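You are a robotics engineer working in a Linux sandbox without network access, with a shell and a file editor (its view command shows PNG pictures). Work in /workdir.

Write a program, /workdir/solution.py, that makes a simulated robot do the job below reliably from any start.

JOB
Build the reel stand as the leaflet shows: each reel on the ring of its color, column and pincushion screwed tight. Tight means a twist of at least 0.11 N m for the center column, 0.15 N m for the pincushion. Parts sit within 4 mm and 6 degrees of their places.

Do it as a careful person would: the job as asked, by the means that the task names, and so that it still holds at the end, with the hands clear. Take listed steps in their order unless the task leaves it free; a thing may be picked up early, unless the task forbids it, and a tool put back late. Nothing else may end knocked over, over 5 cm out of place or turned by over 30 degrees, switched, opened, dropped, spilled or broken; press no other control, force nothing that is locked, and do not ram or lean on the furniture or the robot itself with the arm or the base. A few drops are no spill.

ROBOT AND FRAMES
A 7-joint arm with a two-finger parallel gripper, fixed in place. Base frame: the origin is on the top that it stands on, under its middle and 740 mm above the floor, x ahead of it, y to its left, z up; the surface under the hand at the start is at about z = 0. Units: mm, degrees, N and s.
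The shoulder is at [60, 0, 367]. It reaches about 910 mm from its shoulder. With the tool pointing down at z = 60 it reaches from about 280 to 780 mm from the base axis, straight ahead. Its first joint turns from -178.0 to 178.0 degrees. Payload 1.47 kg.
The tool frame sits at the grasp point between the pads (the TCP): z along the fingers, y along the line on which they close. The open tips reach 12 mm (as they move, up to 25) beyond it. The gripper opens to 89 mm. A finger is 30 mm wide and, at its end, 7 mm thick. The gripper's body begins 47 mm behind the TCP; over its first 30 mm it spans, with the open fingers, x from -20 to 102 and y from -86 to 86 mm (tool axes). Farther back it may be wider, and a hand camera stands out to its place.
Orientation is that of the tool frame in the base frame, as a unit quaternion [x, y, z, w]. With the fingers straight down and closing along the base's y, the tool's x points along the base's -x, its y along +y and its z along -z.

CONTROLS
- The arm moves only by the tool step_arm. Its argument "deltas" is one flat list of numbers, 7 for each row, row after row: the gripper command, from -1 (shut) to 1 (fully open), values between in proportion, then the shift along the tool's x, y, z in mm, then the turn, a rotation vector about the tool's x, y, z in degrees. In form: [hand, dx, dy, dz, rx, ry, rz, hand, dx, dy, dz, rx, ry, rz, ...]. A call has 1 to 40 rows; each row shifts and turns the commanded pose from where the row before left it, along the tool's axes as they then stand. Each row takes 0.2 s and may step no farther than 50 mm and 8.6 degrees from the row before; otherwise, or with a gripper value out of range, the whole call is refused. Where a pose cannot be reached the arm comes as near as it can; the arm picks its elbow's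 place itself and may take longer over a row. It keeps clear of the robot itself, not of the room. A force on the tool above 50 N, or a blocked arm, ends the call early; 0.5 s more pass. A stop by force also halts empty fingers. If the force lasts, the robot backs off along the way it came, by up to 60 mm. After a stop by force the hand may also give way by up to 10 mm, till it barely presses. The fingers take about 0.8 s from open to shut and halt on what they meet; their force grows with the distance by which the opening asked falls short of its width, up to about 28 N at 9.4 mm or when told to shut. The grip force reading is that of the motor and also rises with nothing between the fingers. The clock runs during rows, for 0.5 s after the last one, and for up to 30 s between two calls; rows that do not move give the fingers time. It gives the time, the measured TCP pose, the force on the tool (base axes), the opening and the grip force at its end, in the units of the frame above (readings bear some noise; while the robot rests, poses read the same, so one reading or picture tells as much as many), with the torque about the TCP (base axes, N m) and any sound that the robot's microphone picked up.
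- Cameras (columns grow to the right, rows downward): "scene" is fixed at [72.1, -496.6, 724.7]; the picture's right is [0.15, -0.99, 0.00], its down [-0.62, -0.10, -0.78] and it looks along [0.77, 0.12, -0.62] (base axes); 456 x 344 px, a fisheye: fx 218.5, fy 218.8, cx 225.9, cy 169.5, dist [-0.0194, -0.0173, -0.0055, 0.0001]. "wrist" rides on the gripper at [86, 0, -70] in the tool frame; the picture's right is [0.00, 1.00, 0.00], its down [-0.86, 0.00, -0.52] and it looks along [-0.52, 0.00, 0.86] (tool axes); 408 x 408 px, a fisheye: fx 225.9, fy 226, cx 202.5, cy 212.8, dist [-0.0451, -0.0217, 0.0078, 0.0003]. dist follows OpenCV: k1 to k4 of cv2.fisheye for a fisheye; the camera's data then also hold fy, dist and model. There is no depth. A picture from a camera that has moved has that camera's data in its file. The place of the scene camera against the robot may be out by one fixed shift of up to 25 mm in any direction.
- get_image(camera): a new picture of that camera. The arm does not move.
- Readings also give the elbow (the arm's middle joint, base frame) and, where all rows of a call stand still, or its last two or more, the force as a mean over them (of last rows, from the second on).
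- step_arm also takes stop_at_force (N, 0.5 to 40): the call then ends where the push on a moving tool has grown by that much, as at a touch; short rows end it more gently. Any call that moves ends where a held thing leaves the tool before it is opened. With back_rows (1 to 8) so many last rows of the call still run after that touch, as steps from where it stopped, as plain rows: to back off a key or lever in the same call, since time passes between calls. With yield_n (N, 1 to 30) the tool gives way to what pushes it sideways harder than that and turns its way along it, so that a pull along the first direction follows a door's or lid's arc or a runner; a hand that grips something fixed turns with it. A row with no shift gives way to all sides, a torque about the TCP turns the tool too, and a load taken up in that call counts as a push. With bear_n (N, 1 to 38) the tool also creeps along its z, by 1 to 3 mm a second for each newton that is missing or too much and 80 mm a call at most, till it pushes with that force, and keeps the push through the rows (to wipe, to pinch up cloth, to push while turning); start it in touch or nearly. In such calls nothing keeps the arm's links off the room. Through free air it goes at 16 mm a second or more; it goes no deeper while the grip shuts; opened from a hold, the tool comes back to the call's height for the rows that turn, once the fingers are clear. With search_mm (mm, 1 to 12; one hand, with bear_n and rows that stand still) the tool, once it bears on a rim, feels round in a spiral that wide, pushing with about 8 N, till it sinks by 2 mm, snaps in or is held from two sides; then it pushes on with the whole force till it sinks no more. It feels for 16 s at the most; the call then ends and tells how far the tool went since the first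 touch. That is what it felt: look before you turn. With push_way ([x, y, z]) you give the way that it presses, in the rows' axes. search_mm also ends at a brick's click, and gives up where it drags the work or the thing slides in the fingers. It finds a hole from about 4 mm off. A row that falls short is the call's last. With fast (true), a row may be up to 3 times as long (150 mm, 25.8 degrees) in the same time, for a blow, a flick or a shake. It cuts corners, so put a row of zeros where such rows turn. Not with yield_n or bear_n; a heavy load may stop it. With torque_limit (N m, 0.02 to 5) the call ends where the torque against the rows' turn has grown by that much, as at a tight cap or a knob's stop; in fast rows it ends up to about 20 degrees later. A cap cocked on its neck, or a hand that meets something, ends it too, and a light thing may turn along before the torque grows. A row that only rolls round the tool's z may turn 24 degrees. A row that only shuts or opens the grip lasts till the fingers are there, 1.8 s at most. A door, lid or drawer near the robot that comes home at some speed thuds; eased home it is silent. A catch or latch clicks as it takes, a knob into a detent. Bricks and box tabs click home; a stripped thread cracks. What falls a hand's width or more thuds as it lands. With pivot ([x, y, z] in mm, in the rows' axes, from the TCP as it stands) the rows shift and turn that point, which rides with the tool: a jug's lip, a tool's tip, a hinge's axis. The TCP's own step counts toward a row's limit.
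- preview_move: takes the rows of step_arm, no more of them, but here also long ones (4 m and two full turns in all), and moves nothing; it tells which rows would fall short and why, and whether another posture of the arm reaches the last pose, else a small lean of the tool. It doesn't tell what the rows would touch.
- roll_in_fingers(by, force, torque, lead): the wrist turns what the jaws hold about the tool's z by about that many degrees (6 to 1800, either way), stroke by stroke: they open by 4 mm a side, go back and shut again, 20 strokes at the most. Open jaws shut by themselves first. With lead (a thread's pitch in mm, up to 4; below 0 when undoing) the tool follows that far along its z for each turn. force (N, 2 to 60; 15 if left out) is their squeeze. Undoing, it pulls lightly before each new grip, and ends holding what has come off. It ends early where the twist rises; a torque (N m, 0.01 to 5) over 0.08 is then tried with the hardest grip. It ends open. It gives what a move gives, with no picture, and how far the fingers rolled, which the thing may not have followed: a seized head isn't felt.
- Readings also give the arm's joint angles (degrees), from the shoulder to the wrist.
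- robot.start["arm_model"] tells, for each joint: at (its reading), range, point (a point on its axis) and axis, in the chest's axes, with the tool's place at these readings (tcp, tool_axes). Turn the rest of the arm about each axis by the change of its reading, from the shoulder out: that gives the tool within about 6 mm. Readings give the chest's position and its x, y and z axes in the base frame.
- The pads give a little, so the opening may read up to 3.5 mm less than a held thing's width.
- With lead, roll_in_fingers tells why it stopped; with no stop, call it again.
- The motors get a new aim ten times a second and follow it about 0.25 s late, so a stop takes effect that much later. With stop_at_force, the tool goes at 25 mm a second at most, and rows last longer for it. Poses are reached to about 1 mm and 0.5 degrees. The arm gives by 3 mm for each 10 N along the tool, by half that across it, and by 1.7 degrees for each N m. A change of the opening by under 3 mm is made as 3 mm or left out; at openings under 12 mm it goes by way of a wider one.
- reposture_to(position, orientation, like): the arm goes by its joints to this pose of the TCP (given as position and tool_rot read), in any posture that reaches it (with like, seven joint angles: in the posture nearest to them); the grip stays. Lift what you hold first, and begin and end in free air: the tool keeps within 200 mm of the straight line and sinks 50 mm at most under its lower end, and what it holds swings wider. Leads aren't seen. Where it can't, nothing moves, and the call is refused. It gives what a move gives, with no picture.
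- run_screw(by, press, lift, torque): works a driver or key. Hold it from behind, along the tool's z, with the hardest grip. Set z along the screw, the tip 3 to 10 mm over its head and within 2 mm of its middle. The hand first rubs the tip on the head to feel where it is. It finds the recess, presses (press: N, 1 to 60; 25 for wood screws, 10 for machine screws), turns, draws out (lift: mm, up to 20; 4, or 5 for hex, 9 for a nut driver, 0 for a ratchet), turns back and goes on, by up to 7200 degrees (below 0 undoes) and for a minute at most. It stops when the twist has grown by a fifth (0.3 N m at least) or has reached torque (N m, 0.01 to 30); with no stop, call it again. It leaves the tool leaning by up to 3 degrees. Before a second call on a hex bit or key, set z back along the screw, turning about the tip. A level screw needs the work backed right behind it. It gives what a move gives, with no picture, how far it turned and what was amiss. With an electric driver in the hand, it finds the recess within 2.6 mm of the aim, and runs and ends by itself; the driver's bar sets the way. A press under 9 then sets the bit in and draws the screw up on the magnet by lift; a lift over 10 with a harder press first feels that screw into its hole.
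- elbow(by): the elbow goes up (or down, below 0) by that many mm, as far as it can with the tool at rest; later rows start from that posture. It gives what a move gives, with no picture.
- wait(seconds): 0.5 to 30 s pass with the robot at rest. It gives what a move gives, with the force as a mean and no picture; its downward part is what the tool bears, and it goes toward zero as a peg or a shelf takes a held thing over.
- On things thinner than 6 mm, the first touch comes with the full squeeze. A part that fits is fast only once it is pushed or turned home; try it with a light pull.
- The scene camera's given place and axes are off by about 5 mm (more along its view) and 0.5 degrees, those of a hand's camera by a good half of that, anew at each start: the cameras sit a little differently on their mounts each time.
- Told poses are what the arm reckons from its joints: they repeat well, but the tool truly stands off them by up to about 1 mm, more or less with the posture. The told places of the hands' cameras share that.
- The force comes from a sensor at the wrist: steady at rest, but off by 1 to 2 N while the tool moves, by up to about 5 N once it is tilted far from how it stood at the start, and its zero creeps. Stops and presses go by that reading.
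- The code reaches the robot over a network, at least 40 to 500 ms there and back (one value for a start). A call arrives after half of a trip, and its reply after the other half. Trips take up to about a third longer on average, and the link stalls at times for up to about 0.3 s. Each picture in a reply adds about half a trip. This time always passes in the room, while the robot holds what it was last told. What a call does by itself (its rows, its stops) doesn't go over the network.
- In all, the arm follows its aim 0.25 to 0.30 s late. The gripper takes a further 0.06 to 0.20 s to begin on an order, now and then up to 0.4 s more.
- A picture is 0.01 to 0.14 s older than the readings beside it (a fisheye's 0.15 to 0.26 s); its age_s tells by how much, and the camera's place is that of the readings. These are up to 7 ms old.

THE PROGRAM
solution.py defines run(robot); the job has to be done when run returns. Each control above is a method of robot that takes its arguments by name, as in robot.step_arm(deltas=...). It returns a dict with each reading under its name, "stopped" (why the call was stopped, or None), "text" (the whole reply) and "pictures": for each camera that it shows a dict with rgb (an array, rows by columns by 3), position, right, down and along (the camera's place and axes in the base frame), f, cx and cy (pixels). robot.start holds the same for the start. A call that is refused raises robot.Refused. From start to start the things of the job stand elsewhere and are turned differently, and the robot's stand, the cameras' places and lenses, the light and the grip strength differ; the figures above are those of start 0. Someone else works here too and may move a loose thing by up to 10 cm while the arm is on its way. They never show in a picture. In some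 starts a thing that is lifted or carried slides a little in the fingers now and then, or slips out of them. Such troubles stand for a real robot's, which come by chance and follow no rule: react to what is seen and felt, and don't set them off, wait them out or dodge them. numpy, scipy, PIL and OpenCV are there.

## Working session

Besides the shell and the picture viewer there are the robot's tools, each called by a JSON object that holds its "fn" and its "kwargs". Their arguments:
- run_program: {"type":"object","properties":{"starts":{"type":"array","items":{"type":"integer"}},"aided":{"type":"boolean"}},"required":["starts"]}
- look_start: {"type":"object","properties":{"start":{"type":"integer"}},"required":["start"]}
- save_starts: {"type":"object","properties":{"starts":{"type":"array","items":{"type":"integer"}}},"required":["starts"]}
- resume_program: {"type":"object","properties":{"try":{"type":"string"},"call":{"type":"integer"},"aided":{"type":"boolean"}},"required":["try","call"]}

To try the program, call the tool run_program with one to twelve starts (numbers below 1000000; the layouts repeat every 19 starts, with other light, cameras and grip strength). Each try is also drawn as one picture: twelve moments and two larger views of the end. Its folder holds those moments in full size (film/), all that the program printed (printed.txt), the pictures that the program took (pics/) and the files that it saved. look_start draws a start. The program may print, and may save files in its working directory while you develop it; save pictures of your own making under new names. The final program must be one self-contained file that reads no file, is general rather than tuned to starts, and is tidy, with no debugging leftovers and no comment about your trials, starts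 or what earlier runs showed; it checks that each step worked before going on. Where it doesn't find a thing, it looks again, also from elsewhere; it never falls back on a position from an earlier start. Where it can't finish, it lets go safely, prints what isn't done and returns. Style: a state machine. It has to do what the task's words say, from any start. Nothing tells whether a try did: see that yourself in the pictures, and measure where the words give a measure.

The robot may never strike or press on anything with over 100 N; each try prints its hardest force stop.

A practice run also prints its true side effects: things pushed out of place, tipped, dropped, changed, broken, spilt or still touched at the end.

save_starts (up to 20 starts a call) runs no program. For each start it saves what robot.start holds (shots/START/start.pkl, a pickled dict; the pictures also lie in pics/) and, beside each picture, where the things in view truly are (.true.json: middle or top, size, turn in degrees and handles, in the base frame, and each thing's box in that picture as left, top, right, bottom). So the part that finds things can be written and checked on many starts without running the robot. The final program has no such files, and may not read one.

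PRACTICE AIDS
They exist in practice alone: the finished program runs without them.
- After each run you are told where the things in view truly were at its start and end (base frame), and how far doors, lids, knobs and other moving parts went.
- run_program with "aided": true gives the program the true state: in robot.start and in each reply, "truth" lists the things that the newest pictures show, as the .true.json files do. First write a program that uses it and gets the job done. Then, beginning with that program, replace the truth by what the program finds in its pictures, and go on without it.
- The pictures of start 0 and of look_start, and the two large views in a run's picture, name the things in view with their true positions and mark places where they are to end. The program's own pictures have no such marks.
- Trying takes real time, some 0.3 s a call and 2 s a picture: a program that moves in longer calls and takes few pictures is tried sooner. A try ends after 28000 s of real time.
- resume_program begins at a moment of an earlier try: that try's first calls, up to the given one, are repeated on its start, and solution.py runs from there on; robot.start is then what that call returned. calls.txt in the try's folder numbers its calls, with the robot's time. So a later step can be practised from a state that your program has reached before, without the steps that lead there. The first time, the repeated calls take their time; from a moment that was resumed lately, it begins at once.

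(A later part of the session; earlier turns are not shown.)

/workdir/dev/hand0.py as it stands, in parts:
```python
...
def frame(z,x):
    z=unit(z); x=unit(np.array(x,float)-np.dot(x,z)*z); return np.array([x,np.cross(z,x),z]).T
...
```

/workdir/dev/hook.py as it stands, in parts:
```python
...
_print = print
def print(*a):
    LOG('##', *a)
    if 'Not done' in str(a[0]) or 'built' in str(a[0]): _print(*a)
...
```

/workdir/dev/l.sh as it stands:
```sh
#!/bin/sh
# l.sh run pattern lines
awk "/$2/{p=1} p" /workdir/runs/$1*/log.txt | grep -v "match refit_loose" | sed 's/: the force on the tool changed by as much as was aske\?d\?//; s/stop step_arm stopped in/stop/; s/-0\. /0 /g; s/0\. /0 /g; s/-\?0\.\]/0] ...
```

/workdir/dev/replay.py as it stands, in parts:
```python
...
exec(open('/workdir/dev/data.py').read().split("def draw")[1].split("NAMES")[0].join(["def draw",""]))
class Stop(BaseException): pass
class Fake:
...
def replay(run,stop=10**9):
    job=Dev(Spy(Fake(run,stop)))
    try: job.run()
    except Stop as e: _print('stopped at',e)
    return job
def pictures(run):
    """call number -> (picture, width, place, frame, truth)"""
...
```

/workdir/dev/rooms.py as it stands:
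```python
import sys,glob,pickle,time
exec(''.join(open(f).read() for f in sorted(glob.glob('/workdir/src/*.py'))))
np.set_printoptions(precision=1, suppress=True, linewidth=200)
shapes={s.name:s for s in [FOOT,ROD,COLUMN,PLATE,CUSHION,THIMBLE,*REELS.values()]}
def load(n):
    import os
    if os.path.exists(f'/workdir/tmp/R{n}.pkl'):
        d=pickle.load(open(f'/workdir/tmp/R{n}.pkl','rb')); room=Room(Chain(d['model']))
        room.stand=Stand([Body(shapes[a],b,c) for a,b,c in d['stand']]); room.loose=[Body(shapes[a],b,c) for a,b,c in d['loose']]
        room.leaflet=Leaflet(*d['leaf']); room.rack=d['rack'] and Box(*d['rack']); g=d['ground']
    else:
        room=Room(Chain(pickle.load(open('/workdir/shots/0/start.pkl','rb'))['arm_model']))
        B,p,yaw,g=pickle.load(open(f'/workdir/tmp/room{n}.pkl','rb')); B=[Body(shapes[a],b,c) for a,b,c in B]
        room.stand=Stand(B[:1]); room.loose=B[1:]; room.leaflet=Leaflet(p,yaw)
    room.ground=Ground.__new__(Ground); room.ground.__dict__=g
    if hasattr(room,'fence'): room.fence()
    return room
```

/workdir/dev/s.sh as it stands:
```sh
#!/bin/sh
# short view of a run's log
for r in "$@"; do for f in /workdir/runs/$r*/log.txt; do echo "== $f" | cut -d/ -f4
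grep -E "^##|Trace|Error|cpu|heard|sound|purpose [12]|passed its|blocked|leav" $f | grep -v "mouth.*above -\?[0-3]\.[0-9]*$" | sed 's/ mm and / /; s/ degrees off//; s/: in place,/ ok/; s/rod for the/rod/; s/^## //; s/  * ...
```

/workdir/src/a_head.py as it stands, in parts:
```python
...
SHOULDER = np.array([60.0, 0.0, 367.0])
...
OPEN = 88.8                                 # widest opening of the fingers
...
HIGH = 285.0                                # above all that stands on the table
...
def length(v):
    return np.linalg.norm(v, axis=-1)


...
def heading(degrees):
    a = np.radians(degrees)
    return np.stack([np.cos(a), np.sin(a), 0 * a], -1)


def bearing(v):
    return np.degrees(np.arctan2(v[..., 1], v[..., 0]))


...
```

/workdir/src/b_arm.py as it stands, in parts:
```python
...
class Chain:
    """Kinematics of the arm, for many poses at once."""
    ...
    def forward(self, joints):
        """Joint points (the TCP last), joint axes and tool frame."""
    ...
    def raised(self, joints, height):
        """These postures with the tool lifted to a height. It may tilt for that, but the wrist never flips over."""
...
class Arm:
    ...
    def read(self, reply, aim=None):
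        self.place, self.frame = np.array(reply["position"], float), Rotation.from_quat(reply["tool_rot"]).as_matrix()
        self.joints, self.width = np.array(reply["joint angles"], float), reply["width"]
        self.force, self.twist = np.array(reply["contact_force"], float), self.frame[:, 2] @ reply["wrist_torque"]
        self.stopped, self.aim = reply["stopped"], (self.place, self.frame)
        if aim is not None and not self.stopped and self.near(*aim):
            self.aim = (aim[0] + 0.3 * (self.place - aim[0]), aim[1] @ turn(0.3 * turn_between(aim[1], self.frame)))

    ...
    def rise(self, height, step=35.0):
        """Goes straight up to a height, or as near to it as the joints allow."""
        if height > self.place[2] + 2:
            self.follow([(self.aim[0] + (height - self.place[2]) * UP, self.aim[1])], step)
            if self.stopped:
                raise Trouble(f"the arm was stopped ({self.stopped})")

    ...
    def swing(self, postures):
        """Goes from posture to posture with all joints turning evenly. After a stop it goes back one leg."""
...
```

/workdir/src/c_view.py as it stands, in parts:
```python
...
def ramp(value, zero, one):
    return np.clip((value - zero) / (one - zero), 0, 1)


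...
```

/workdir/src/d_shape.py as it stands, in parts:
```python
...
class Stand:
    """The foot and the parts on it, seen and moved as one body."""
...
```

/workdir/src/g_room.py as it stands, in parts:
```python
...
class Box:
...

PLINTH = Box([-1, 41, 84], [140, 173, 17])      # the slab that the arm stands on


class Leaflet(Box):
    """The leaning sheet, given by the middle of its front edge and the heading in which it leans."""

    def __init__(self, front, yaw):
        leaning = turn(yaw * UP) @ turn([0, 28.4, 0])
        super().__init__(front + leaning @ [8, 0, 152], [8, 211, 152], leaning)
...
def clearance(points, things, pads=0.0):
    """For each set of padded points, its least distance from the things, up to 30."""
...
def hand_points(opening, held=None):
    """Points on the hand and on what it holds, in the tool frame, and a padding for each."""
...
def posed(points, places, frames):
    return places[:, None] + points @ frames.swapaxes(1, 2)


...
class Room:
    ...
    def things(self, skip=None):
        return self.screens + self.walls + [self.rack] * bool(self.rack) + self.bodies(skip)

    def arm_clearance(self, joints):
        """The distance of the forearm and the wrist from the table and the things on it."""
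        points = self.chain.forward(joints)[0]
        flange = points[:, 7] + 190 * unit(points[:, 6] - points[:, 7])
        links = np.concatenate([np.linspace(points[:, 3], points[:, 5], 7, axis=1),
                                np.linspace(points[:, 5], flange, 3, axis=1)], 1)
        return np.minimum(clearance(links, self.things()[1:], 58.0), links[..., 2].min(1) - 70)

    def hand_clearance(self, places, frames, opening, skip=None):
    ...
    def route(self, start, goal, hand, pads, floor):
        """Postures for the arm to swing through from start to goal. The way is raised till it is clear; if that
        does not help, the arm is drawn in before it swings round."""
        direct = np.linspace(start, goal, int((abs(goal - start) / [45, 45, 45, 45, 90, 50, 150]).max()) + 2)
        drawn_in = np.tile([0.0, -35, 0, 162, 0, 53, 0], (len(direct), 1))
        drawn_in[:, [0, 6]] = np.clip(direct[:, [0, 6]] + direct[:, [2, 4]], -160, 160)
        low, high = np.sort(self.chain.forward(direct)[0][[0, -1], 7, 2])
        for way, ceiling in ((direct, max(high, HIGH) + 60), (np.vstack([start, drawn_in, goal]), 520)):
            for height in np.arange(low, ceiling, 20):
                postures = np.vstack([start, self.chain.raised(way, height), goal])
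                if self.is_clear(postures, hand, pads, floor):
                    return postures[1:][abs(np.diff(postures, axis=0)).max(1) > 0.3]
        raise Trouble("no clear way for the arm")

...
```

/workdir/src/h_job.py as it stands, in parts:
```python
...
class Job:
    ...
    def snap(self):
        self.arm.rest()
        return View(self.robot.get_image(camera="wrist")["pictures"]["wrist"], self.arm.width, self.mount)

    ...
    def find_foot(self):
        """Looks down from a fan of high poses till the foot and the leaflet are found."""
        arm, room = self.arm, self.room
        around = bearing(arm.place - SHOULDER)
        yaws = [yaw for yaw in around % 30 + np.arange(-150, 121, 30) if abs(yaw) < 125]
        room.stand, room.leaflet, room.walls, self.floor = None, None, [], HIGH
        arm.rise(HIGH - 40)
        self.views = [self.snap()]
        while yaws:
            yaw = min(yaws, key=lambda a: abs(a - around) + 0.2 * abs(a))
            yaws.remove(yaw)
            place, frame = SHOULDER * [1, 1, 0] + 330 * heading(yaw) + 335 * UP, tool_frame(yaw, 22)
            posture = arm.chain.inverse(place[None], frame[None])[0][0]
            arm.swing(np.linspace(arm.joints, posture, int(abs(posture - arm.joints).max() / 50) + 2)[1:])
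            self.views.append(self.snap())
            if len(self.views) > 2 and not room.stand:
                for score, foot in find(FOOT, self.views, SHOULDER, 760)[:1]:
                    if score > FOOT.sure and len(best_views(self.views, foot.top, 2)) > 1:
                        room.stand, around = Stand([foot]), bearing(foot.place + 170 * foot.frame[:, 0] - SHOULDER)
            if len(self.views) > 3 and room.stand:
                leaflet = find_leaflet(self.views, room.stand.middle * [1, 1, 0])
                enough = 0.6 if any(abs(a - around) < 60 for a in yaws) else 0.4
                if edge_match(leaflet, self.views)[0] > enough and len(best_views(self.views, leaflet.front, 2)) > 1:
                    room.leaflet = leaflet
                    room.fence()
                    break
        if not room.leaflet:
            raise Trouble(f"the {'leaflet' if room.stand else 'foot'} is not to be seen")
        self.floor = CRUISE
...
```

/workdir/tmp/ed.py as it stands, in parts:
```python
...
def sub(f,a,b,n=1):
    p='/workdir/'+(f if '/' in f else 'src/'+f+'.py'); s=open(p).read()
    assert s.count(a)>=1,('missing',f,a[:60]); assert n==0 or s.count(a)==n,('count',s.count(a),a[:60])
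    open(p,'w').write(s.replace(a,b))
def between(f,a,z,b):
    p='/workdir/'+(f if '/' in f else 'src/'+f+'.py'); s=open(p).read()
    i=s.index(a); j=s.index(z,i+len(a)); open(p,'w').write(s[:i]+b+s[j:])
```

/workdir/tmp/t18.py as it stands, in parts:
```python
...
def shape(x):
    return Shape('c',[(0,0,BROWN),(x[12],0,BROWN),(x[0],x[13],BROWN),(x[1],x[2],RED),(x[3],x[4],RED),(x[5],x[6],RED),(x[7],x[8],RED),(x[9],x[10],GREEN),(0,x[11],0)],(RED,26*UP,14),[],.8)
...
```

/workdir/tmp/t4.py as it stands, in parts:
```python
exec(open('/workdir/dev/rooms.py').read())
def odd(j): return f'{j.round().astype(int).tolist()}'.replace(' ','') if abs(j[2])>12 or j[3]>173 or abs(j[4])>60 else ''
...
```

```bash
cd /workdir/tmp && export OMP_NUM_THREADS=1 OPENBLAS_NUM_THREADS=1 && ls ../shots/1 ../shots/1/pics; python - <<'E'
import json;d=json.load(open('/workdir/shots/1/pics/000_scene.true.json'));
L=d if isinstance(d,list) else d.get('things',d)
for t in L: print(str(t)[:200])
E
grep -H mount ../runs/0*/log.txt | sed 's/.*runs.//; s/\/log.txt.*T\[/ /' | cut -c1-110 | tail -32
```

```text
../shots/1:
pics
start.pkl

../shots/1/pics:
000_scene.json
000_scene.png
000_scene.true.json
000_wrist.json
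000_wrist.png
000_wrist.true.json
{'name': 'brass rod', 'centre': [700.0, 233.0, 52.0], 'size': [6.0, 6.0, 87.0], 'yaw': 45.0, 'tilt': 0, 'foot_top_z': [8.0, 95.0], 'box': [41, 252, 53, 259]}
{'name': 'cotton reel', 'centre': [641.0, 364.0, 23.0], 'size': [35.0, 33.0, 46.0], 'yaw': 175.0, 'tilt': 0, 'foot_top_z': [0.0, 46.0], 'box': [59, 280, 77, 297]}
{'name': 'brass rod', 'centre': [665.0, 198.0, 52.0], 'size': [6.0, 6.0, 87.0], 'yaw': 45.0, 'tilt': 0, 'foot_top_z': [8.0, 95.0], 'box': [46, 243, 57, 249]}
{'name': 'cotton reel', 'centre': [755.0, 211.0, 23.0], 'size': [35.0, 33.0, 46.0], 'yaw': -109.0, 'tilt': 0, 'foot_top_z': [0.0, 46.0], 'box': [38, 247, 52, 262]}
{'name': 'brass rod', 'centre': [629.0, 162.0, 52.0], 'size': [6.0, 6.0, 87.0], 'yaw': 45.0, 'tilt': 0, 'foot_top_z': [8.0, 95.0]}
{'name': 'cotton reel', 'centre': [708.0, 319.0, 27.0], 'size': [35.0, 33.0, 46.0], 'yaw': 179.0, 'tilt': 14, 'foot_top_z': [-2.0, 55.0], 'box': [46, 269, 64, 288]}
{'name': 'top plate', 'centre': [280.0, -124.0, 26.0], 'size': [108.0, 106.0, 18.0], 'yaw': -126.0, 'tilt': 0, 'foot_top_z': [17.0, 35.0], 'box': [114, 142, 137, 165]}
{'name': 'thimble', 'centre': [251.0, -41.0, 19.0], 'size': [20.0, 19.0, 22.0], 'yaw': 54.0, 'tilt': 0, 'foot_top_z': [8.0, 31.0]}
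{'name': 'center column', 'centre': [363.0, -216.0, 13.0], 'size': [27.0, 26.0, 90.0], 'yaw': 138.0, 'tilt': 90, 'foot_top_z': [0.0, 26.0], 'box': [102, 135, 116, 153]}
{'name': 'pincushion', 'centre': [311.0, -4.0, 31.0], 'size': [56.0, 56.0, 45.0], 'yaw': 54.0, 'tilt': 0, 'foot_top_z': [8.0, 53.0], 'box': [113, 172, 128, 187]}
{'name': 'stand foot', 'centre': [467.0, 71.0, 21.0], 'size': [172.0, 172.0, 41.0], 'yaw': -135.0, 'tilt': 0, 'foot_top_z': [0.0, 41.0], 'box': [73, 189, 112, 234]}
{'name': 'top parts board', 'centre': [307.0, -87.0, 9.0], 'size': [220.0, 180.0, 17.0], 'yaw': -126.0, 'tilt': 0, 'foot_top_z': [0.0, 17.0], 'box': [95, 138, 151, 194]}
{'name': 'stand leaflet', 'centre': [466.0, -309.0, 133.0], 'size': [420.0, 193.0, 265.0], 'yaw': -136.0, 'tilt': 0, 'foot_top_z': [0.0, 265.0], 'box': [43, 60, 135, 182]}
{'name': 'reel board', 'centre': [636.0, 226.0, 16.0], 'size': [190.0, 150.0, 32.0], 'yaw': -135.0, 'tilt': 0, 'foot_top_z': [0.0, 32.0], 'box': [40, 221, 97, 294]}
017_start35 -0.1  0.4 -0.4] tilt 0/0 [(array([472.1,  50.9,   0. ]), 359)]
018_start35 -0.1  0.3 -0.4] tilt 0/0 [(array([472.1,  50.8,   0. ]), 359)]
019_start0  0.3  0.8 -0.4] tilt 0/0 [(array([ 426. , -599.6,    0. ]), 358)]
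019_start35 -0.1  0.4 -0.4] tilt 0/0 [(array([472. ,  50.8,   0. ]), 359)]
019_start4 -0.6  0.7 -0.4] tilt 0/0 [(array([ 123.2, -443.3,    0. ]), 270)]
020_start1 -0.1 -0.3 -0.4] tilt 0/0 [(array([ 399.7, -241.2,    0. ]), 314)]
020_start19  0.1  0.8 -0.4] tilt 0/0 [(array([ 427.1, -600. ,    0. ]), 358)]
020_start2  0.5 -0.2 -0.4] tilt 0/0 [(array([ 235.5, -335. ,    0. ]), 319)]
020_start3  0.1  0.1 -0.4] tilt 0/0 [(array([ 371. , -214.8,    0. ]), 310)]
020_start5  0.5  0.2 -0.4] tilt 0/0 [(array([ 272.4, -369.8,    0. ]), 315)]
020_start6 -0.  -0.3 -0.4] tilt 0/0 [(array([ 199.2, -460.6,    0. ]), 267)]
020_start7 -0.1 -0.1 -0.4] tilt 0/0 [(array([ 370.3, -276.9,    0. ]), 316)]
020_start8  0.1  0.1 -0.4] tilt 0/0 [(array([ 139.1, -422. ,    0. ]), 270)]
021_start10  0.1 -0.4 -0.4] tilt 0/0 [(array([ 138.8, -459.7,    0. ]), 270)]
021_start2  0.6 -0.1 -0.4] tilt 0/0 [(array([ 235.8, -335.2,    0. ]), 319)]
021_start5  0.4  0.3 -0.4] tilt 0/0 [(array([ 272.3, -370. ,    0. ]), 315)]
021_start7 -0.2  0.1 -0.4] tilt 0/0 [(array([ 369.6, -276.7,    0. ]), 316)]
021_start9  0.3 -0.4 -0.4] tilt 0/0 [(array([  61.2, -464.2,    0. ]), 268)]
024_start10  0.1 -0.2 -0.4] tilt 0/0 [(array([ 138.6, -459.9,    0. ]), 271)]
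024_start11 -0.3  0.2 -0.4] tilt 0/0 [(array([ 298.5, -261.8,    0. ]), 313)]
024_start12  0.1 -0.2 -0.4] tilt 0/0 [(array([  16.9, -454.2,    0. ]), 274)]
024_start13  0.3 -0.3 -0.4] tilt 0/0 [(array([ 117.3, -428.9,    0. ]), 273)]
024_start14 -0.4 -0.  -0.4] tilt 0/0 [(array([410.4,  -1.4,   0. ]), 356)]
024_start2  0.6 -0.1 -0.4] tilt 0/0 [(array([ 235.7, -335.3,    0. ]), 319)]
026_start10  0.1 -0.2 -0.4] tilt 0/0 [(array([ 138.6, -459.8,    0. ]), 271)]
026_start11 -0.3  0.1 -0.4] tilt 0/0 [(array([ 298.7, -261.8,    0. ]), 313)]
026_start12  0.1 -0.2 -0.4] tilt 0/0 [(array([  17. , -454.4,    0. ]), 274)]
026_start14 -0.3 -0.  -0.4] tilt 0/0 [(array([411. ,  -1.9,   0. ]), 356)]
026_start15 -1.1  0.7 -0.4] tilt 0/0 [(array([443.8,  29.8,   0. ]), 7)]
026_start17  0.2  0.5 -0.4] tilt 0/0 [(array([ 326.1, -314.5,    0. ]), 318)]
```

```bash
cd /workdir/tmp && export OMP_NUM_THREADS=1 OPENBLAS_NUM_THREADS=1 && cat > t30.py <<'E'
import glob,pickle,numpy as np
rows=[]
for f in sorted(glob.glob('/workdir/runs/0*/rec.pkl')):
    try: st,rec=pickle.load(open(f,'rb'))
    except Exception as e: continue
    ref=False; last=st['joint angles']
    for name,r in rec:
        if isinstance(r,str): ref=True; continue
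        if 'joint angles' in r:
            rows.append((*last,*r['joint angles'],name=='reposture_to',ref,bool(r.get('stopped')))); last=r['joint angles']; ref=False
R=np.array(rows,float); np.save('joints.npy',R); print(R.shape)
S=R[(R[:,14]>0)&(R[:,8]<-18)&(R[:,7]<10)&(R[:,7]>-95)]
print('accepted',sorted({(int(a),int(b),int(c)) for a,b,c in S[:,7:10].round()}))
S=R[(R[:,15]>0)]
print('refused',[(tuple(int(x) for x in s[0:3]),tuple(int(x) for x in s[7:10])) for s in S if min(s[1],s[8])<-10])
E
python t30.py | cut -c1-4500
```

```text
(17297, 17)
accepted [(-94, -25, 2), (-94, -19, 2), (-93, -26, 2), (-93, -23, 0), (-93, -22, 0), (-92, -25, 1), (-92, -25, 2), (-92, -23, 0), (-92, -20, -6), (-91, -32, 0), (-91, -25, 1), (-91, -25, 2), (-91, -22, -2), (-90, -47, 0), (-90, -36, 0), (-90, -18, -5), (-88, -56, 57), (-88, -25, -1), (-88, -24, -3), (-88, -20, -6), (-86, -23, -2), (-86, -20, -1), (-85, -24, -2), (-85, -24, 3), (-85, -18, 4), (-84, -55, 52), (-84, -26, 21), (-83, -26, 3), (-83, -20, 3), (-82, -27, 2), (-82, -21, 28), (-82, -21, 29), (-82, -19, 1), (-81, -20, 0), (-80, -25, 0), (-79, -25, 1), (-78, -22, -1), (-78, -21, -1), (-78, -20, -5), (-78, -20, 0), (-77, -20, -3), (-76, -21, -5), (-76, -20, 0), (-73, -33, 26), (-71, -50, 33), (-71, -20, -2), (-71, -20, -1), (-71, -19, -2), (-71, -19, -1), (-69, -26, 2), (-69, -19, 2), (-68, -26, 3), (-68, -20, -3), (-68, -19, 12), (-67, -27, 0), (-67, -19, -1), (-66, -35, 0), (-65, -22, 0), (-65, -19, 7), (-64, -22, 4), (-63, -25, 2), (-63, -25, 3), (-63, -22, 2), (-62, -25, 2), (-62, -19, 1), (-61, -30, -1), (-60, -25, 0), (-60, -20, -2), (-58, -35, -1), (-58, -24, -1), (-58, -24, 2), (-58, -19, 2), (-57, -33, -5), (-57, -26, 0), (-56, -22, 0), (-56, -20, 0), (-56, -20, 2), (-56, -18, 0), (-55, -29, 22), (-55, -25, 2), (-55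, -24, 4), (-55, -20, 1), (-54, -19, 5), (-53, -22, 7), (-51, -23, 27), (-51, -20, 20), (-49, -19, 4), (-48, -24, 4), (-48, -23, -2), (-48, -23, 4), (-47, -18, -3), (-46, -28, -5), (-46, -25, 1), (-45, -21, 2), (-45, -20, 18), (-44, -30, 17), (-44, -21, 2), (-44, -21, 3), (-42, -25, 4), (-42, -22, 1), (-41, -31, 18), (-41, -25, 1), (-38, -25, -13), (-38, -25, 2), (-38, -22, 2), (-38, -19, 3), (-36, -22, 0), (-35, -19, 1), (-33, -26, 1), (-33, -24, -1), (-33, -23, 0), (-32, -38, 9), (-32, -25, 2), (-32, -24, 16), (-32, -22, -16), (-32, -20, -13), (-31, -25, 0), (-31, -25, 1), (-31, -25, 2), (-31, -23, 4), (-30, -25, 0), (-30, -23, 2), (-30, -23, 3), (-27, -35, 0), (-27, -18, 1), (-25, -24, 5), (-25, -22, -1), (-24, -27, 0), (-24, -25, 3), (-24, -24, 4), (-24, -22, 32), (-24, -19, 1), (-24, -18, 2), (-24, -18, 3), (-23, -25, 3), (-23, -20, -1), (-21, -37, 1), (-21, -35, 0), (-21, -34, 1), (-21, -18, 2), (-20, -32, 0), (-20, -26, 3), (-20, -22, 1), (-18, -27, 16), (-18, -20, 4), (-18, -19, -2), (-17, -30, 14), (-17, -29, 4), (-17, -27, 14), (-17, -25, 2), (-17, -25, 4), (-16, -46, 1), (-16, -31, 33), (-16, -27, 1), (-16, -27, 2), (-16, -26, 1), (-16, -25, 1), (-16, -24, 1), (-16, -22, 4), (-15, -38, 10), (-15, -24, 5), (-15, -23, 5), (-15, -22, 3), (-15, -22, 4), (-15, -21, 0), (-15, -21, 3), (-15, -21, 4), (-15, -21, 5), (-15, -19, 5), (-14, -37, 8), (-14, -25, 1), (-14, -20, 2), (-14, -18, 0), (-13, -46, 1), (-13, -32, 1), (-13, -31, 2), (-13, -25, 8), (-13, -20, 1), (-13, -18, 0), (-12, -37, 19), (-12, -32, 4), (-12, -28, 4), (-12, -26, 1), (-12, -24, -5), (-12, -20, 1), (-11, -47, 1), (-11, -22, -2), (-11, -21, 2), (-11, -19, 1), (-10, -35, 3), (-10, -32, 3), (-10, -27, 4), (-10, -24, 4), (-9, -31, 0), (-9, -28, 0), (-9, -23, 1), (-9, -20, 1), (-9, -19, -2), (-8, -31, -16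), (-8, -18, -2), (-7, -18, -3), (-6, -46, 1), (-6, -34, 6), (-6, -30, 2), (-6, -30, 6), (-5, -34, 2), (-5, -27, 2), (-5, -24, 0), (-4, -22, 0), (-4, -22, 2), (-4, -21, 4), (-4, -19, 2), (-3, -38, 4), (-3, -34, 3), (-3, -27, 2), (-2, -47, 2), (-2, -46, 1), (-2, -46, 2), (-2, -38, 6), (-2, -31, 6), (-2, -26, 2), (-2, -25, 2), (-2, -22, 1), (-2, -21, 2), (-1, -29, 0), (-1, -25, 1), (-1, -20, 0), (1, -34, 1), (1, -28, 0), (2, -28, 3), (2, -23, -35), (2, -21, 23), (3, -38, -1), (3, -31, 2), (3, -31, 3), (3, -27, 3), (3, -25, 3), (4, -35, 0), (4, -19, 2), (5, -49, -11), (5, -26, 0), (5, -19, 2), (6, -46, 2), (6, -24, 2), (7, -47, 2), (7, -23, 4), (7, -22, 2), (8, -26, 3)]
refused [((-17, -46, 0), (-15, -55, 9)), ((-15, -55, 9), (-10, -74, 19)), ((-17, -46, 0), (-14, -55, 7)), ((-14, -55, 7), (-8, -74, 17)), ((-17, -46, 0), (-15, -55, 8)), ((-15, -55, 8), (-9, -74, 18)), ((-17, -46, 0), (-15, -55, 8)), ((-15, -55, 8), (-10, -75, 18)), ((-18, -47, 0), (-15, -55, 8)), ((-15, -55, 8), (-9, -74, 18)), ((-17, -46, 0), (-14, -55, 7)), ((-14, -55, 7), (-8, -74, 17)), ((-17, -46, 0), (-15, -55, 8)), ((-15, -55, 8), (-9, -75, 18)), ((-17, -46, 0), (-16, -55, 8)), ((-16, -55, 8), (-10, -74, 19)), ((2, -20, 23), (16, -29, 22)), ((-15, -30, 33), (-13, -34, 25)), ((-54, -28, 21), (-10, -46, 18)), ((-60, -6, 18), (-20, -35, 21)), ((-20, -35, 21), (-20, -25, 21)), ((-81, -20, 28), (-72, -31, 30)), ((-72, -31, 30), (-72, -23, 29)), ((-82, -21, 28), (-72, -32, 30)), ((-72, -32, 30), (-72, -23, 29)), ((-81, -21, 28), (-71, -31, 27)), ((-71, -31, 27), (-70, -23, 27)), ((-51, -19, 20), (-47, -29, 29)), ((-47, -29, 29), (-46, -21, 29)), ((-16, -46, 1), (-22, -55, -33)), ((-44, -30, 16), (-21, -47, -8)), ((-16, -46, 1), (-22, -55, -33)), ((-83, -55, 51), (-73, -68, 41)), ((-1, -46, 1), (-22, -47, -7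)), ((-22, -47, -7), (-23, -54, -33)), ((-23, -54, -33), (-12, -32, -42)), ((-50, -12, 6), (-15, -47, -13)), ((-15, -47, -13), (-22, -50, -21)), ((-22, -50, -21), (-22, -55, -33)), ((-22, -55, -33), (-22, -66, -40)), ((-1, -46, 1), (-22, -46, -7)), ((-1, -46, 1), (-21, -47, -8)), ((6, -46, 1), (-15, -46, -5)), ((-15, -46, -5), (-22, -51, -26)), ((-32, -38, 9), (-19, -46, -3)), ((6, -46, 1), (-16, -46, -5)), ((-16, -46, -5), (-23, -51, -26)), ((-88, -56, 56), (-73, -63, 39)), ((-70, -50, 33), (-75, -61, 38)), ((-75, -61, 38), (-75, -65, 34)), ((-75, -65, 34), (-73, -64, 42)), ((-73, -64, 42), (-70, -76, 42)), ((5, -46, 2), (-16, -46, -6)), ((-16, -46, -6), (-22, -52, -28)), ((-6, -46, 1), (-23, -47, -11))]
```

```bash
cd /workdir/tmp && export OMP_NUM_THREADS=1 OPENBLAS_NUM_THREADS=1 && cat > t31.py <<'E'
exec(open('/workdir/dev/replay.py').read())
R=np.load('joints.npy'); ch=Chain(Fake('026_start12').start['arm_model'])
J=np.unique(R[R[:,8]<-5][:,7:14].round(),axis=0); P=ch.forward(J)[0]
ref=R[(R[:,15]>0)&(R[:,8]<-20)][:,7:14]; Q=ch.forward(ref)[0]
im=np.full((800,800,3),255,np.uint8); px=lambda p:(int(400+1.4*p[0]),int(400-1.4*p[1]))
for p in P: cv2.circle(im,px(p[2]),2,(0,150,0),-1); cv2.circle(im,px(p[3]),2,(200,100,0),-1)
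for p in Q: cv2.circle(im,px(p[2]),4,(0,0,255),1)
cv2.circle(im,px([60,0]),5,(0,0,0),-1); cv2.circle(im,px([-78,112]),28,(0,0,0),2)
for k in range(-200,300,100): cv2.line(im,px([k,-280]),px([k,280]),(220,220,220)); cv2.line(im,px([-280,k]),px([280,k]),(220,220,220))
cv2.imwrite('m.png',im)
E
python t31.py
```

```text
(no output)
```

View /workdir/tmp/m.png

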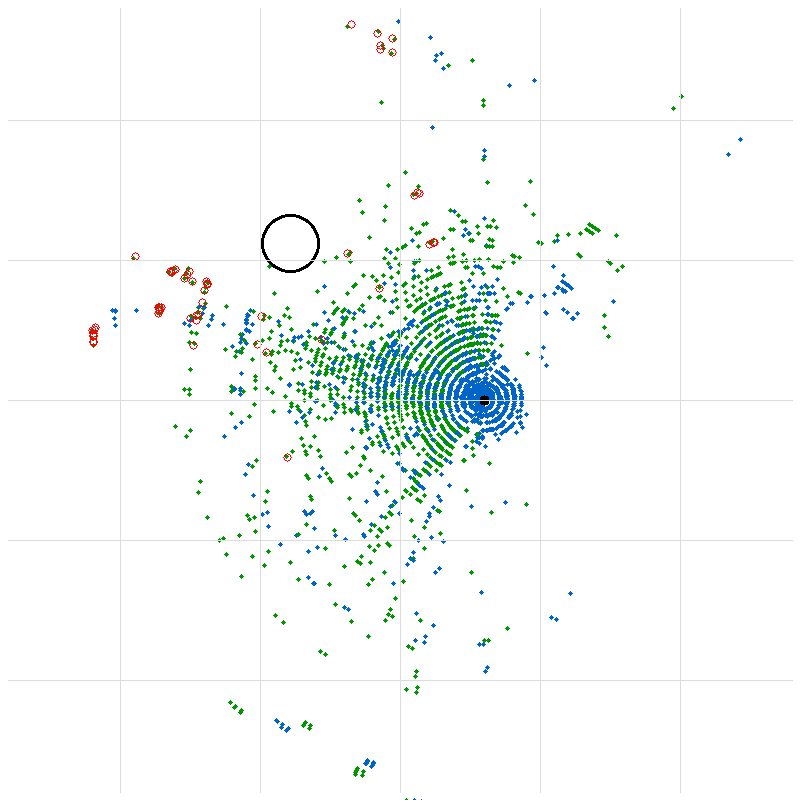

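```bash
cd /workdir/tmp && export OMP_NUM_THREADS=1 OPENBLAS_NUM_THREADS=1 && ../dev/l.sh 026_start14 "slipped" 32; ../dev/l.sh 026_start17 "slipped" 50 | cut -c1-130
```

```text
(no output)
```

```bash
cd /workdir/tmp && ../dev/s.sh 026_start14 026_start17; grep -n "^\[" ../runs/026_start14/log.txt | head -24 | tr '\n' ' '; echo; grep -n "^\[" ../runs/026_start17/log.txt | tail -34 | head -18| tr '\n' ' '; ls ../runs/026_start14 ../runs/026_start14/film
```

```text
026_start14
P 2 [ -1. 11. -2. 160. -1. 9. -56.];heard: thud;centre column: the arm was stopped (the held thing left the tool; the commanded pose is no;7 centre column: the hand cannot get at it;Not done: centre column, rod green reel, rod for the red reel, rod for the blue reel, gree;cpu 34;
026_start17
P 2 [-46. 13. 1. 157. -0. 10. 15.];P 1 [ 10. 39. 19. 121. 62. 40. -130.];centre column ok, 0.28 N m;rod green reel ok;rod red reel ok;heard: thud;rod blue reel: the arm was stopped (the held thing left the tool; the commanded pose is no;7 rod blue reel: the fingers missed it;Not done: rod blue reel, green reel, red reel, blue reel, thimble, top plate, pincushion.;cpu 66;
1:[0 0s] find_foot centre column 3:[17 20s] measure_foot centre column 5:[34 44s] survey centre column 15:[57 76s] begin_step centre column 16:[57 76s] locate centre column 20:[68 104s] pick centre column 25:[81 125s] set_down centre column 30:[86 130s] recover centre column 32:[90 135s] locate centre column 33:[90 135s] seek centre column 35:[103 151s] locate centre column 40:[114 169s] pick centre column 43:[114 169s] recover centre column 45:[118 176s] locate centre column 49:[130 194s] pick centre column 52:[130 194s] recover centre column 54:[134 201s] locate centre column 58:[144 216s] pick centre column 61:[144 216s] recover centre column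 63:[148 222s] locate centre column 67:[159 236s] pick centre column 70:[159 236s] recover centre column 72:[163 242s] locate centre column 76:[173 257s] pick centre column 
103:[281 522s] insert rod for the red reel 111:[296 545s] check rod for the red reel 117:[307 559s] begin_step rod for the blue reel 118:[307 559s] locate rod for the blue reel 122:[317 575s] pick rod for the blue reel 126:[328 593s] insert rod for the blue reel 130:[331 598s] recover rod for the blue reel 131:[332 600s] locate rod for the blue reel 132:[332 600s] seek rod for the blue reel 134:[343 615s] locate rod for the blue reel 138:[353 632s] locate rod for the blue reel 139:[353 632s] seek rod for the blue reel 141:[362 649s] locate rod for the blue reel 145:[372 665s] pick rod for the blue reel 150:[385 689s] recover rod for the blue reel 152:[389 694s] locate rod for the blue reel 156:[402 713s] pick rod for the blue reel 161:[416 738s] recover rod for the blue reel ../runs/026_start14:
calls.txt
film
film.png
held.pkl
log.txt
pics
printed.txt
rec.pkl
solution.py

../runs/026_start14/film:
00_0s.png
01_19s.png
02_38s.png
03_60s.png
04_77s.png
05_103s.png
06_122s.png
07_145s.png
08_174s.png
09_219s.png
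10_259s.png
11_301s.png
```

```bash
cd /workdir/tmp && export OMP_NUM_THREADS=1 OPENBLAS_NUM_THREADS=1 && cat > t32.py <<'E'
exec(open('/workdir/dev/replay.py').read())
ims=[]
for run,a,b in [('026_start14',103,114),('026_start17',362,372)]:
    P=pictures(run); ks=[k for k in P if a<=k<=b]
    ims.append(np.hstack([P[k][0]['rgb'][:,:,::-1] for k in ks[-3:]]))
cv2.imwrite('m.png',np.vstack(ims))
for run,n in [('026_start14',114),('026_start17',372)]:
    job=replay(run,n); pickle.dump((job.room,job.part,job.step,job.arm.joints),open(run+'.pkl','wb')) if 0 else None
    _print([(b.shape.name,b.middle.round(),round(b.tilt)) for b in job.room.loose], job.part.axis)
E
python t32.py; sed -n 20,31p ../runs/026_start14/log.txt | cut -c1-170
```

```text
stopped at 114 step_arm
[('green reel', array([241., 390.,  31.]), 0), ('red reel', array([174., 466.,  31.]), 0), ('blue reel', array([215., 584.,  16.]), 88), ('rod', array([279., 410.,  51.]), 0), ('rod', array([279., 510.,  51.]), 0), ('rod', array([280., 460.,  51.]), 0), ('thimble', array([177.,  -6.,  19.]), 0), ('pincushion', array([340., 109.,  28.]), 27), ('top plate', array([250., -55.,  26.]), 0), ('centre column', array([398.,  10.,  13.]), 90)] [ 0. -1. -0.]
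stopped at 372 step_arm
[('top plate', array([ 196., -206.,   26.]), 0), ('thimble', array([ 196., -119.,   19.]), 0), ('blue reel', array([531., 266.,  23.]), 0), ('green reel', array([691., 174.,  27.]), 15), ('pincushion', array([ 265., -103.,   31.]), 0), ('red reel', array([542., 191.,  31.]), 0), ('rod', array([475.,  75.,   3.]), 90)] [-0.9  0.4  0. ]
[68 104s] pick centre column
  part [373.4 -10.2  12.6] T[ 0.4  0.8 -0.4] tilt 89/90
   match pick centre column 0.80
   stop step_arm stopped in row 12: the force on the tool changed by as much as was ask [369.  -16.   31.8] [ 0.1 -0.3  1.2] [0.07, 0.02, -0.01] 40.80
  held [ 7.1  0.  22.5] 90.00 w 26.00 purpose 2 [ -1.  11.  -2. 160.  -1.   9. -56.]
[81 125s] set_down centre column
  inhand [-0. -0.  0.] [-0.  0.  0.] m 0.60 T[-0.   0.2 -0.5] tilt 89/90
   stop reposture_to the held thing left the tool; the commanded pose is now the measured o [369.9 -16.6 149.4] [ 0.1 -0.1  0.2] [0.01, 0.01, 0.0] 0.00
    heard: thud
## centre column: the arm was stopped (the held thing left the tool; the commanded pose is now the measured one)
[86 130s] recover centre column
  letgo  [ -1.  -8.  -2. 161.  -1.  28. -56.]
```

View /workdir/tmp/m.png

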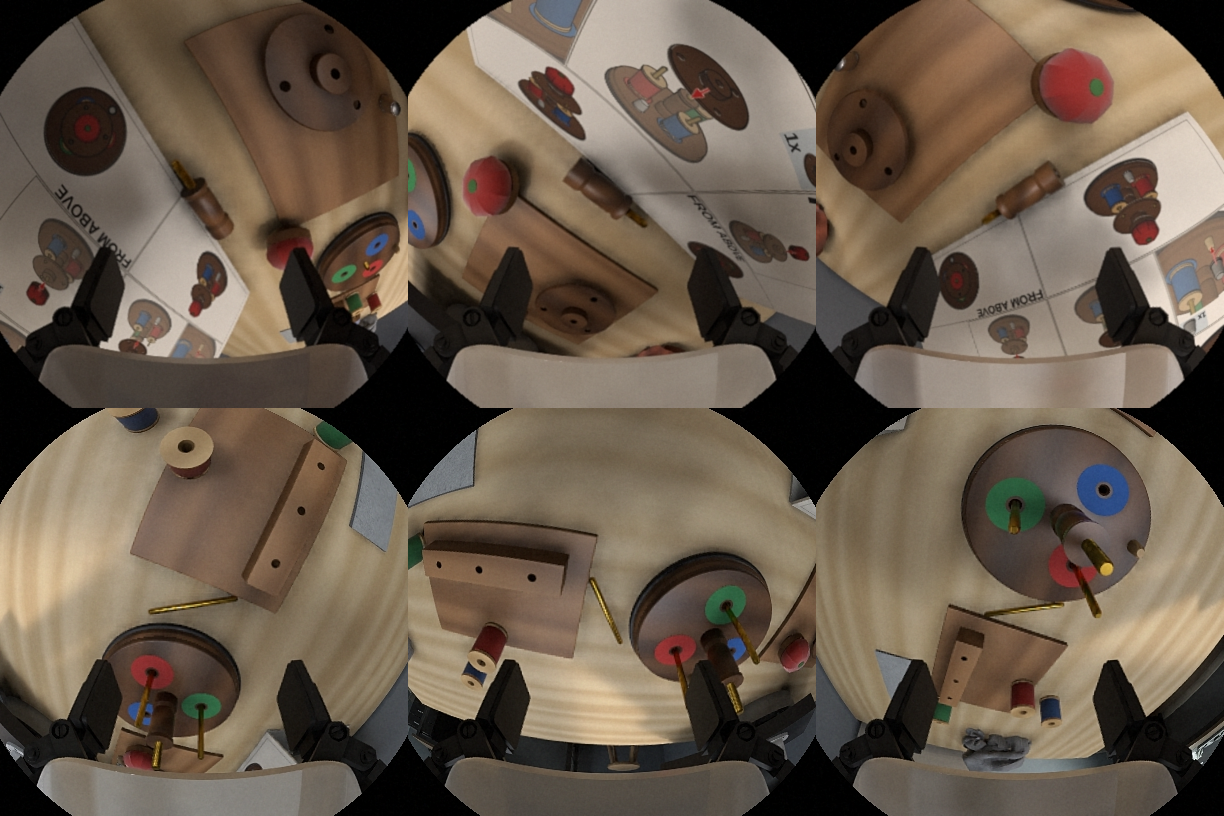

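```bash
cd /workdir/tmp && export OMP_NUM_THREADS=1 OPENBLAS_NUM_THREADS=1 && cat > t33.py <<'E'
exec(open('/workdir/dev/replay.py').read())
ch=Chain(Fake('026_start12').start['arm_model'])
for j in ([0,-29,0,148,0,41,0],[0,-29,0,150,0,39,0],[0,-29,0,146,0,45,0],[0,-45,0,160,0,43,0],[0,-12,0,132,0,55,0],[0,-20,0,138,0,55,0],[0,-28,0,160,0,48,0]):
    p,_,f=ch.forward(np.array([j],float)); _print(j,p[0,7]-[60,0,0],p[0,7]+f[0]@[104,0,-58]-[60,0,0])
M=np.array([-100,165])
for s in range(19):
    st=pickle.load(open(f'/workdir/shots/{s}/start.pkl','rb')); j0=np.array([st['joint angles']],float); j0=ch.raised(j0,245)[0]
    b=bearing(np.array(st['position'])-SHOULDER); path=np.linspace(j0,[b,-20,0,138,0,55,0],30); p,_,f=ch.forward(path)
    hand=posed(hand_points(OPEN)[0],p[:,7],f)
    up=np.concatenate([np.linspace(p[:,1],p[:,2],6,axis=1),p[:,3:4]],1)
    _print(s,round(b),'mast',round(length(up[...,:2]-M).min()),'low',round(hand[...,2].min()),round(hand[0,:,2].min()),'r',round(length((hand-SHOULDER)[...,:2]).max()),round(length((hand[0]-SHOULDER)[...,:2]).max()),end=' | ')
E
python t33.py
```

```text
[0, -29, 0, 148, 0, 41, 0] [396.9  -0.  344.6] [474.8  -0.  434.7]
[0, -29, 0, 150, 0, 39, 0] [393.3  -0.  332.9] [471.2  -0.  423. ]
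[0, -29, 0, 146, 0, 45, 0] [392.9  -0.  351.1] [473.9  -0.  438.4]
[0, -45, 0, 160, 0, 43, 0] [336.1  -0.  336.5] [410.8  -0.  429.3]
[0, -12, 0, 132, 0, 55, 0] [423.1  -0.  321.2] [521.7  -0.  388. ]
[0, -20, 0, 138, 0, 55, 0] [393.5  -0.  332.3] [489.7  -0.  402.5]
[0, -28, 0, 160, 0, 48, 0] [291.3  -0.  232. ] [395.3  -0.  290. ]
0 -101 mast 192 low 299 299 r 571 571 | 1 -6 mast 167 low 255 255 r 490 482 | 2 4 mast 181 low 155 240 r 552 552 | 3 20 mast 210 low 319 332 r 491 486 | 4 -72 mast 147 low 254 254 r 490 437 | 5 -6 mast 166 low 271 271 r 491 481 | 6 -78 mast 154 low 319 336 r 498 498 | 7 40 mast 226 low 286 286 r 561 561 | 8 8 mast 190 low 319 341 r 499 499 | 9 -56 mast 132 low 284 284 r 563 563 | 10 9 mast 190 low 319 319 r 501 501 | 11 -22 mast 141 low 319 322 r 493 486 | 12 -17 mast 69 low 237 237 r 556 556 | 13 -43 mast 130 low 315 316 r 493 478 | 14 48 mast 230 low 264 264 r 490 404 | 15 20 mast 210 low 319 342 r 490 435 | 16 43 mast 226 low 256 256 r 507 502 | 17 25 mast 217 low 262 262 r 491 454 | 18 -23 mast 143 low 266 266 r 558 558 | 
```

```bash
cd /workdir/tmp && export OMP_NUM_THREADS=1 OPENBLAS_NUM_THREADS=1 && cat > e40.py <<'E'
from ed import *
sub('g_room.py','''PLINTH = Box([-1, 41, 84], [140, 173, 17])      # the slab that the arm stands on
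''','''PLINTH = Box([-1, 41, 84], [140, 173, 17])  # the slab that the arm stands on
MAST = np.array([-100.0, 165.0])            # the pole on that slab


def lookout(yaw):
    """A posture that looks out over the table, with the arm drawn in as far as the mast lets it."""
    return np.array([yaw, -29, 0, 148, 0, 41, 0]) + ramp(abs(yaw + 46), 28, 45) * np.array([0, -16, 0, 12, 0, 2, 0])
''')
sub('g_room.py','''        """The distance of the forearm and the wrist from the table and the things on it."""
''','''        """The distance of the forearm and the wrist from the table and the things on it, and of the elbow from the mast."""
''')
sub('g_room.py','''        return np.minimum(clearance(links, self.things()[1:], 58.0), links[..., 2].min(1) - 70)
''','''        upper = np.linspace(points[:, 1, :2], points[:, 2, :2], 6, axis=1)
        return np.min([clearance(links, self.things()[1:], 58.0), links[..., 2].min(1) - 70, length(upper - MAST).min(1) - 72], 0)
''')
sub('g_room.py','[0.0, -35, 0, 162, 0, 53, 0]','[0.0, -27, 0, 160, 0, 47, 0]')
between('h_job.py','''        around = bearing(arm.place - SHOULDER)
''','''            self.views.append(self.snap())
''','''        around = bearing(arm.place - SHOULDER)
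        yaws = [yaw for yaw in around % 30 + np.arange(-150, 121, 30) if abs(yaw) < 125]
        room.stand, room.leaflet, room.walls, self.floor = None, None, [], HIGH
        arm.rise(HIGH - 40)
        self.views = [self.snap()]
        if abs(arm.joints[0] - around) > 20:
            arm.swing(arm.chain.raised(np.linspace(arm.joints, [around, -10, 0, 130, 0, 58, 0], 5)[1:], HIGH - 20))
        while yaws:
            yaw = min(yaws, key=lambda a: abs(a - around) + 0.2 * abs(a))
            yaws.remove(yaw)
            arm.swing([lookout(a) for a in np.linspace(arm.joints[0], yaw, int(abs(yaw - arm.joints[0]) / 32) + 2)[1:]])
''')
sub('h_job.py','''around = Stand([foot]), bearing(foot.place + 170 * foot.frame[:, 0] - SHOULDER)
''','''around = Stand([foot]), bearing(foot.place + 170 * foot.frame[:, 0] - SHOULDER)
                        yaws = [a for a in yaws if abs((SHOULDER + 400 * heading(a) - foot.place) @ foot.frame[:, 1]) < 570]
''')
E
cat ed.py; python e40.py; sed -n '/def find_foot/,/return self.measure_foot/p' ../src/h_job.py
```

```text
import sys
def sub(f,a,b,n=1):
    p='/workdir/'+(f if '/' in f else 'src/'+f+'.py'); s=open(p).read()
    assert s.count(a)>=1,('missing',f,a[:60]); assert n==0 or s.count(a)==n,('count',s.count(a),a[:60])
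    open(p,'w').write(s.replace(a,b))
def between(f,a,z,b):
    p='/workdir/'+(f if '/' in f else 'src/'+f+'.py'); s=open(p).read()
    i=s.index(a); j=s.index(z,i+len(a)); open(p,'w').write(s[:i]+b+s[j:])
    def find_foot(self):
        """Looks down from a fan of high poses till the foot and the leaflet are found."""
        arm, room = self.arm, self.room
        around = bearing(arm.place - SHOULDER)
        yaws = [yaw for yaw in around % 30 + np.arange(-150, 121, 30) if abs(yaw) < 125]
        room.stand, room.leaflet, room.walls, self.floor = None, None, [], HIGH
        arm.rise(HIGH - 40)
        self.views = [self.snap()]
        while yaws:
            yaw = min(yaws, key=lambda a: abs(a - around) + 0.2 * abs(a))
            yaws.remove(yaw)
            place, frame = SHOULDER * [1, 1, 0] + 330 * heading(yaw) + 335 * UP, tool_frame(yaw, 22)
            posture = arm.chain.inverse(place[None], frame[None])[0][0]
            arm.swing(np.linspace(arm.joints, posture, int(abs(posture - arm.joints).max() / 50) + 2)[1:])
            self.views.append(self.snap())
            if len(self.views) > 2 and not room.stand:
                for score, foot in find(FOOT, self.views, SHOULDER, 760)[:1]:
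                    if score > FOOT.sure and len(best_views(self.views, foot.top, 2)) > 1:
                        room.stand, around = Stand([foot]), bearing(foot.place + 170 * foot.frame[:, 0] - SHOULDER)
            if len(self.views) > 3 and room.stand:
                leaflet = find_leaflet(self.views, room.stand.middle * [1, 1, 0])
                enough = 0.6 if any(abs(a - around) < 60 for a in yaws) else 0.4
                if edge_match(leaflet, self.views)[0] > enough and len(best_views(self.views, leaflet.front, 2)) > 1:
                    room.leaflet = leaflet
                    room.fence()
                    break
        if not room.leaflet:
            raise Trouble(f"the {'leaflet' if room.stand else 'foot'} is not to be seen")
        self.floor = CRUISE
        return self.measure_footTraceback (most recent call last):
  File "/workdir/tmp/e40.py", line 2, in <module>
    sub('g_room.py','''PLINTH = Box([-1, 41, 84], [140, 173, 17])      # the slab that the arm stands on
    ~~~^^^^^^^^^^^^^^^^^^^^^^^^^^^^^^^^^^^^^^^^^^^^^^^^^^^^^^^^^^^^^^^^^^^^^^^^^^^^^^^^^^^^^^^^^^^^^^^^^
    ''','''PLINTH = Box([-1, 41, 84], [140, 173, 17])  # the slab that the arm stands on
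    ^^^^^^^^^^^^^^^^^^^^^^^^^^^^^^^^^^^^^^^^^^^^^^^^^^^^^^^^^^^^^^^^^^^^^^^^^^^^^^^^^^^^
    ...<5 lines>...
        return np.array([yaw, -29, 0, 148, 0, 41, 0]) + ramp(abs(yaw + 46), 28, 45) * np.array([0, -16, 0, 12, 0, 2, 0])
        ^^^^^^^^^^^^^^^^^^^^^^^^^^^^^^^^^^^^^^^^^^^^^^^^^^^^^^^^^^^^^^^^^^^^^^^^^^^^^^^^^^^^^^^^^^^^^^^^^^^^^^^^^^^^^^^^
    ''')
    ^^^^
  File "/workdir/tmp/ed.py", line 3, in sub
    p='/workdir/'+(f if '/' in f else 'src/'+f+'.py'); s=open(p).read()
                                                         ~~~~^^^
FileNotFoundError: [Errno 2] No such file or directory: '/workdir/src/g_room.py.py'
```

```bash
cd /workdir/tmp && export OMP_NUM_THREADS=1 OPENBLAS_NUM_THREADS=1 && cat > ../dev/roomdump.py <<'E'
"""roomdump.py RUN [call]: replays a run with its own source and dumps the room as plain data."""
import sys,os,glob,pickle; os.environ['REPLAY']='1'
RUN=sys.argv[1]; STOP=int(sys.argv[2]) if len(sys.argv)>2 else None
exec(open(f'/workdir/runs/{RUN}/solution.py').read())
exec('class Stop'+open('/workdir/dev/replay.py').read().split('class Stop')[1])
if STOP is None: STOP=int([l for l in open(f'/workdir/runs/{RUN}/log.txt') if 'begin_step' in l][0][1:].split()[0])
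job=replay(RUN+'/../'+RUN,STOP); r=job.room; B=lambda b:(b.shape.name,b.place,b.frame)
d=dict(leaflet=(r.leaflet.front,r.leaflet.yaw),stand=[B(b) for b in r.stand.parts],loose=[B(b) for b in r.loose],rack=r.rack and (r.rack.middle,r.rack.half,r.rack.frame),
  ground=dict(r.ground.__dict__),model=job.robot.start['arm_model'],cam=job.robot.start['pictures']['scene']['position'],joints=job.arm.joints,mount=job.mount,left=len(job.steps))
os.makedirs('/workdir/dev/rooms',exist_ok=True); pickle.dump(d,open(f'/workdir/dev/rooms/{RUN}'+(f'_{sys.argv[2]}' if len(sys.argv)>2 else '')+'.pkl','wb')); _print(RUN,len(r.loose))
E
rm -f ../dev/rooms.py; (for r in 026_start10 026_start11 026_start12 026_start14 026_start15 026_start17 024_start13 024_start2; do python ../dev/roomdump.py $r 2>&1 | tail -1; done) > o1.txt & (for r in "026_start14 114" "026_start17 372" 020_start19 020_start1 020_start3 021_start5 020_start6 021_start7 020_start8 021_start9 019_start4 019_start35; do python ../dev/roomdump.py $r 2>&1 | tail -1; done) > o2.txt; wait; cat o1.txt o2.txt | tr '\n' ';'; ls ../dev/rooms
```

```text
026_start10 10;026_start11 10;026_start12 10;026_start14 10;026_start15 10;026_start17 10;024_start13 10;024_start2 10;026_start14 10;026_start17 7;020_start19 10;020_start1 10;020_start3 10;021_start5 10;020_start6 10;021_start7 10;020_start8 10;021_start9 10;019_start4 10;019_start35 10;019_start35.pkl
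019_start4.pkl
020_start1.pkl
020_start19.pkl
020_start3.pkl
020_start6.pkl
020_start8.pkl
021_start5.pkl
021_start7.pkl
021_start9.pkl
024_start13.pkl
024_start2.pkl
026_start10.pkl
026_start11.pkl
026_start12.pkl
026_start14.pkl
026_start14_114.pkl
026_start15.pkl
026_start17.pkl
026_start17_372.pkl
```

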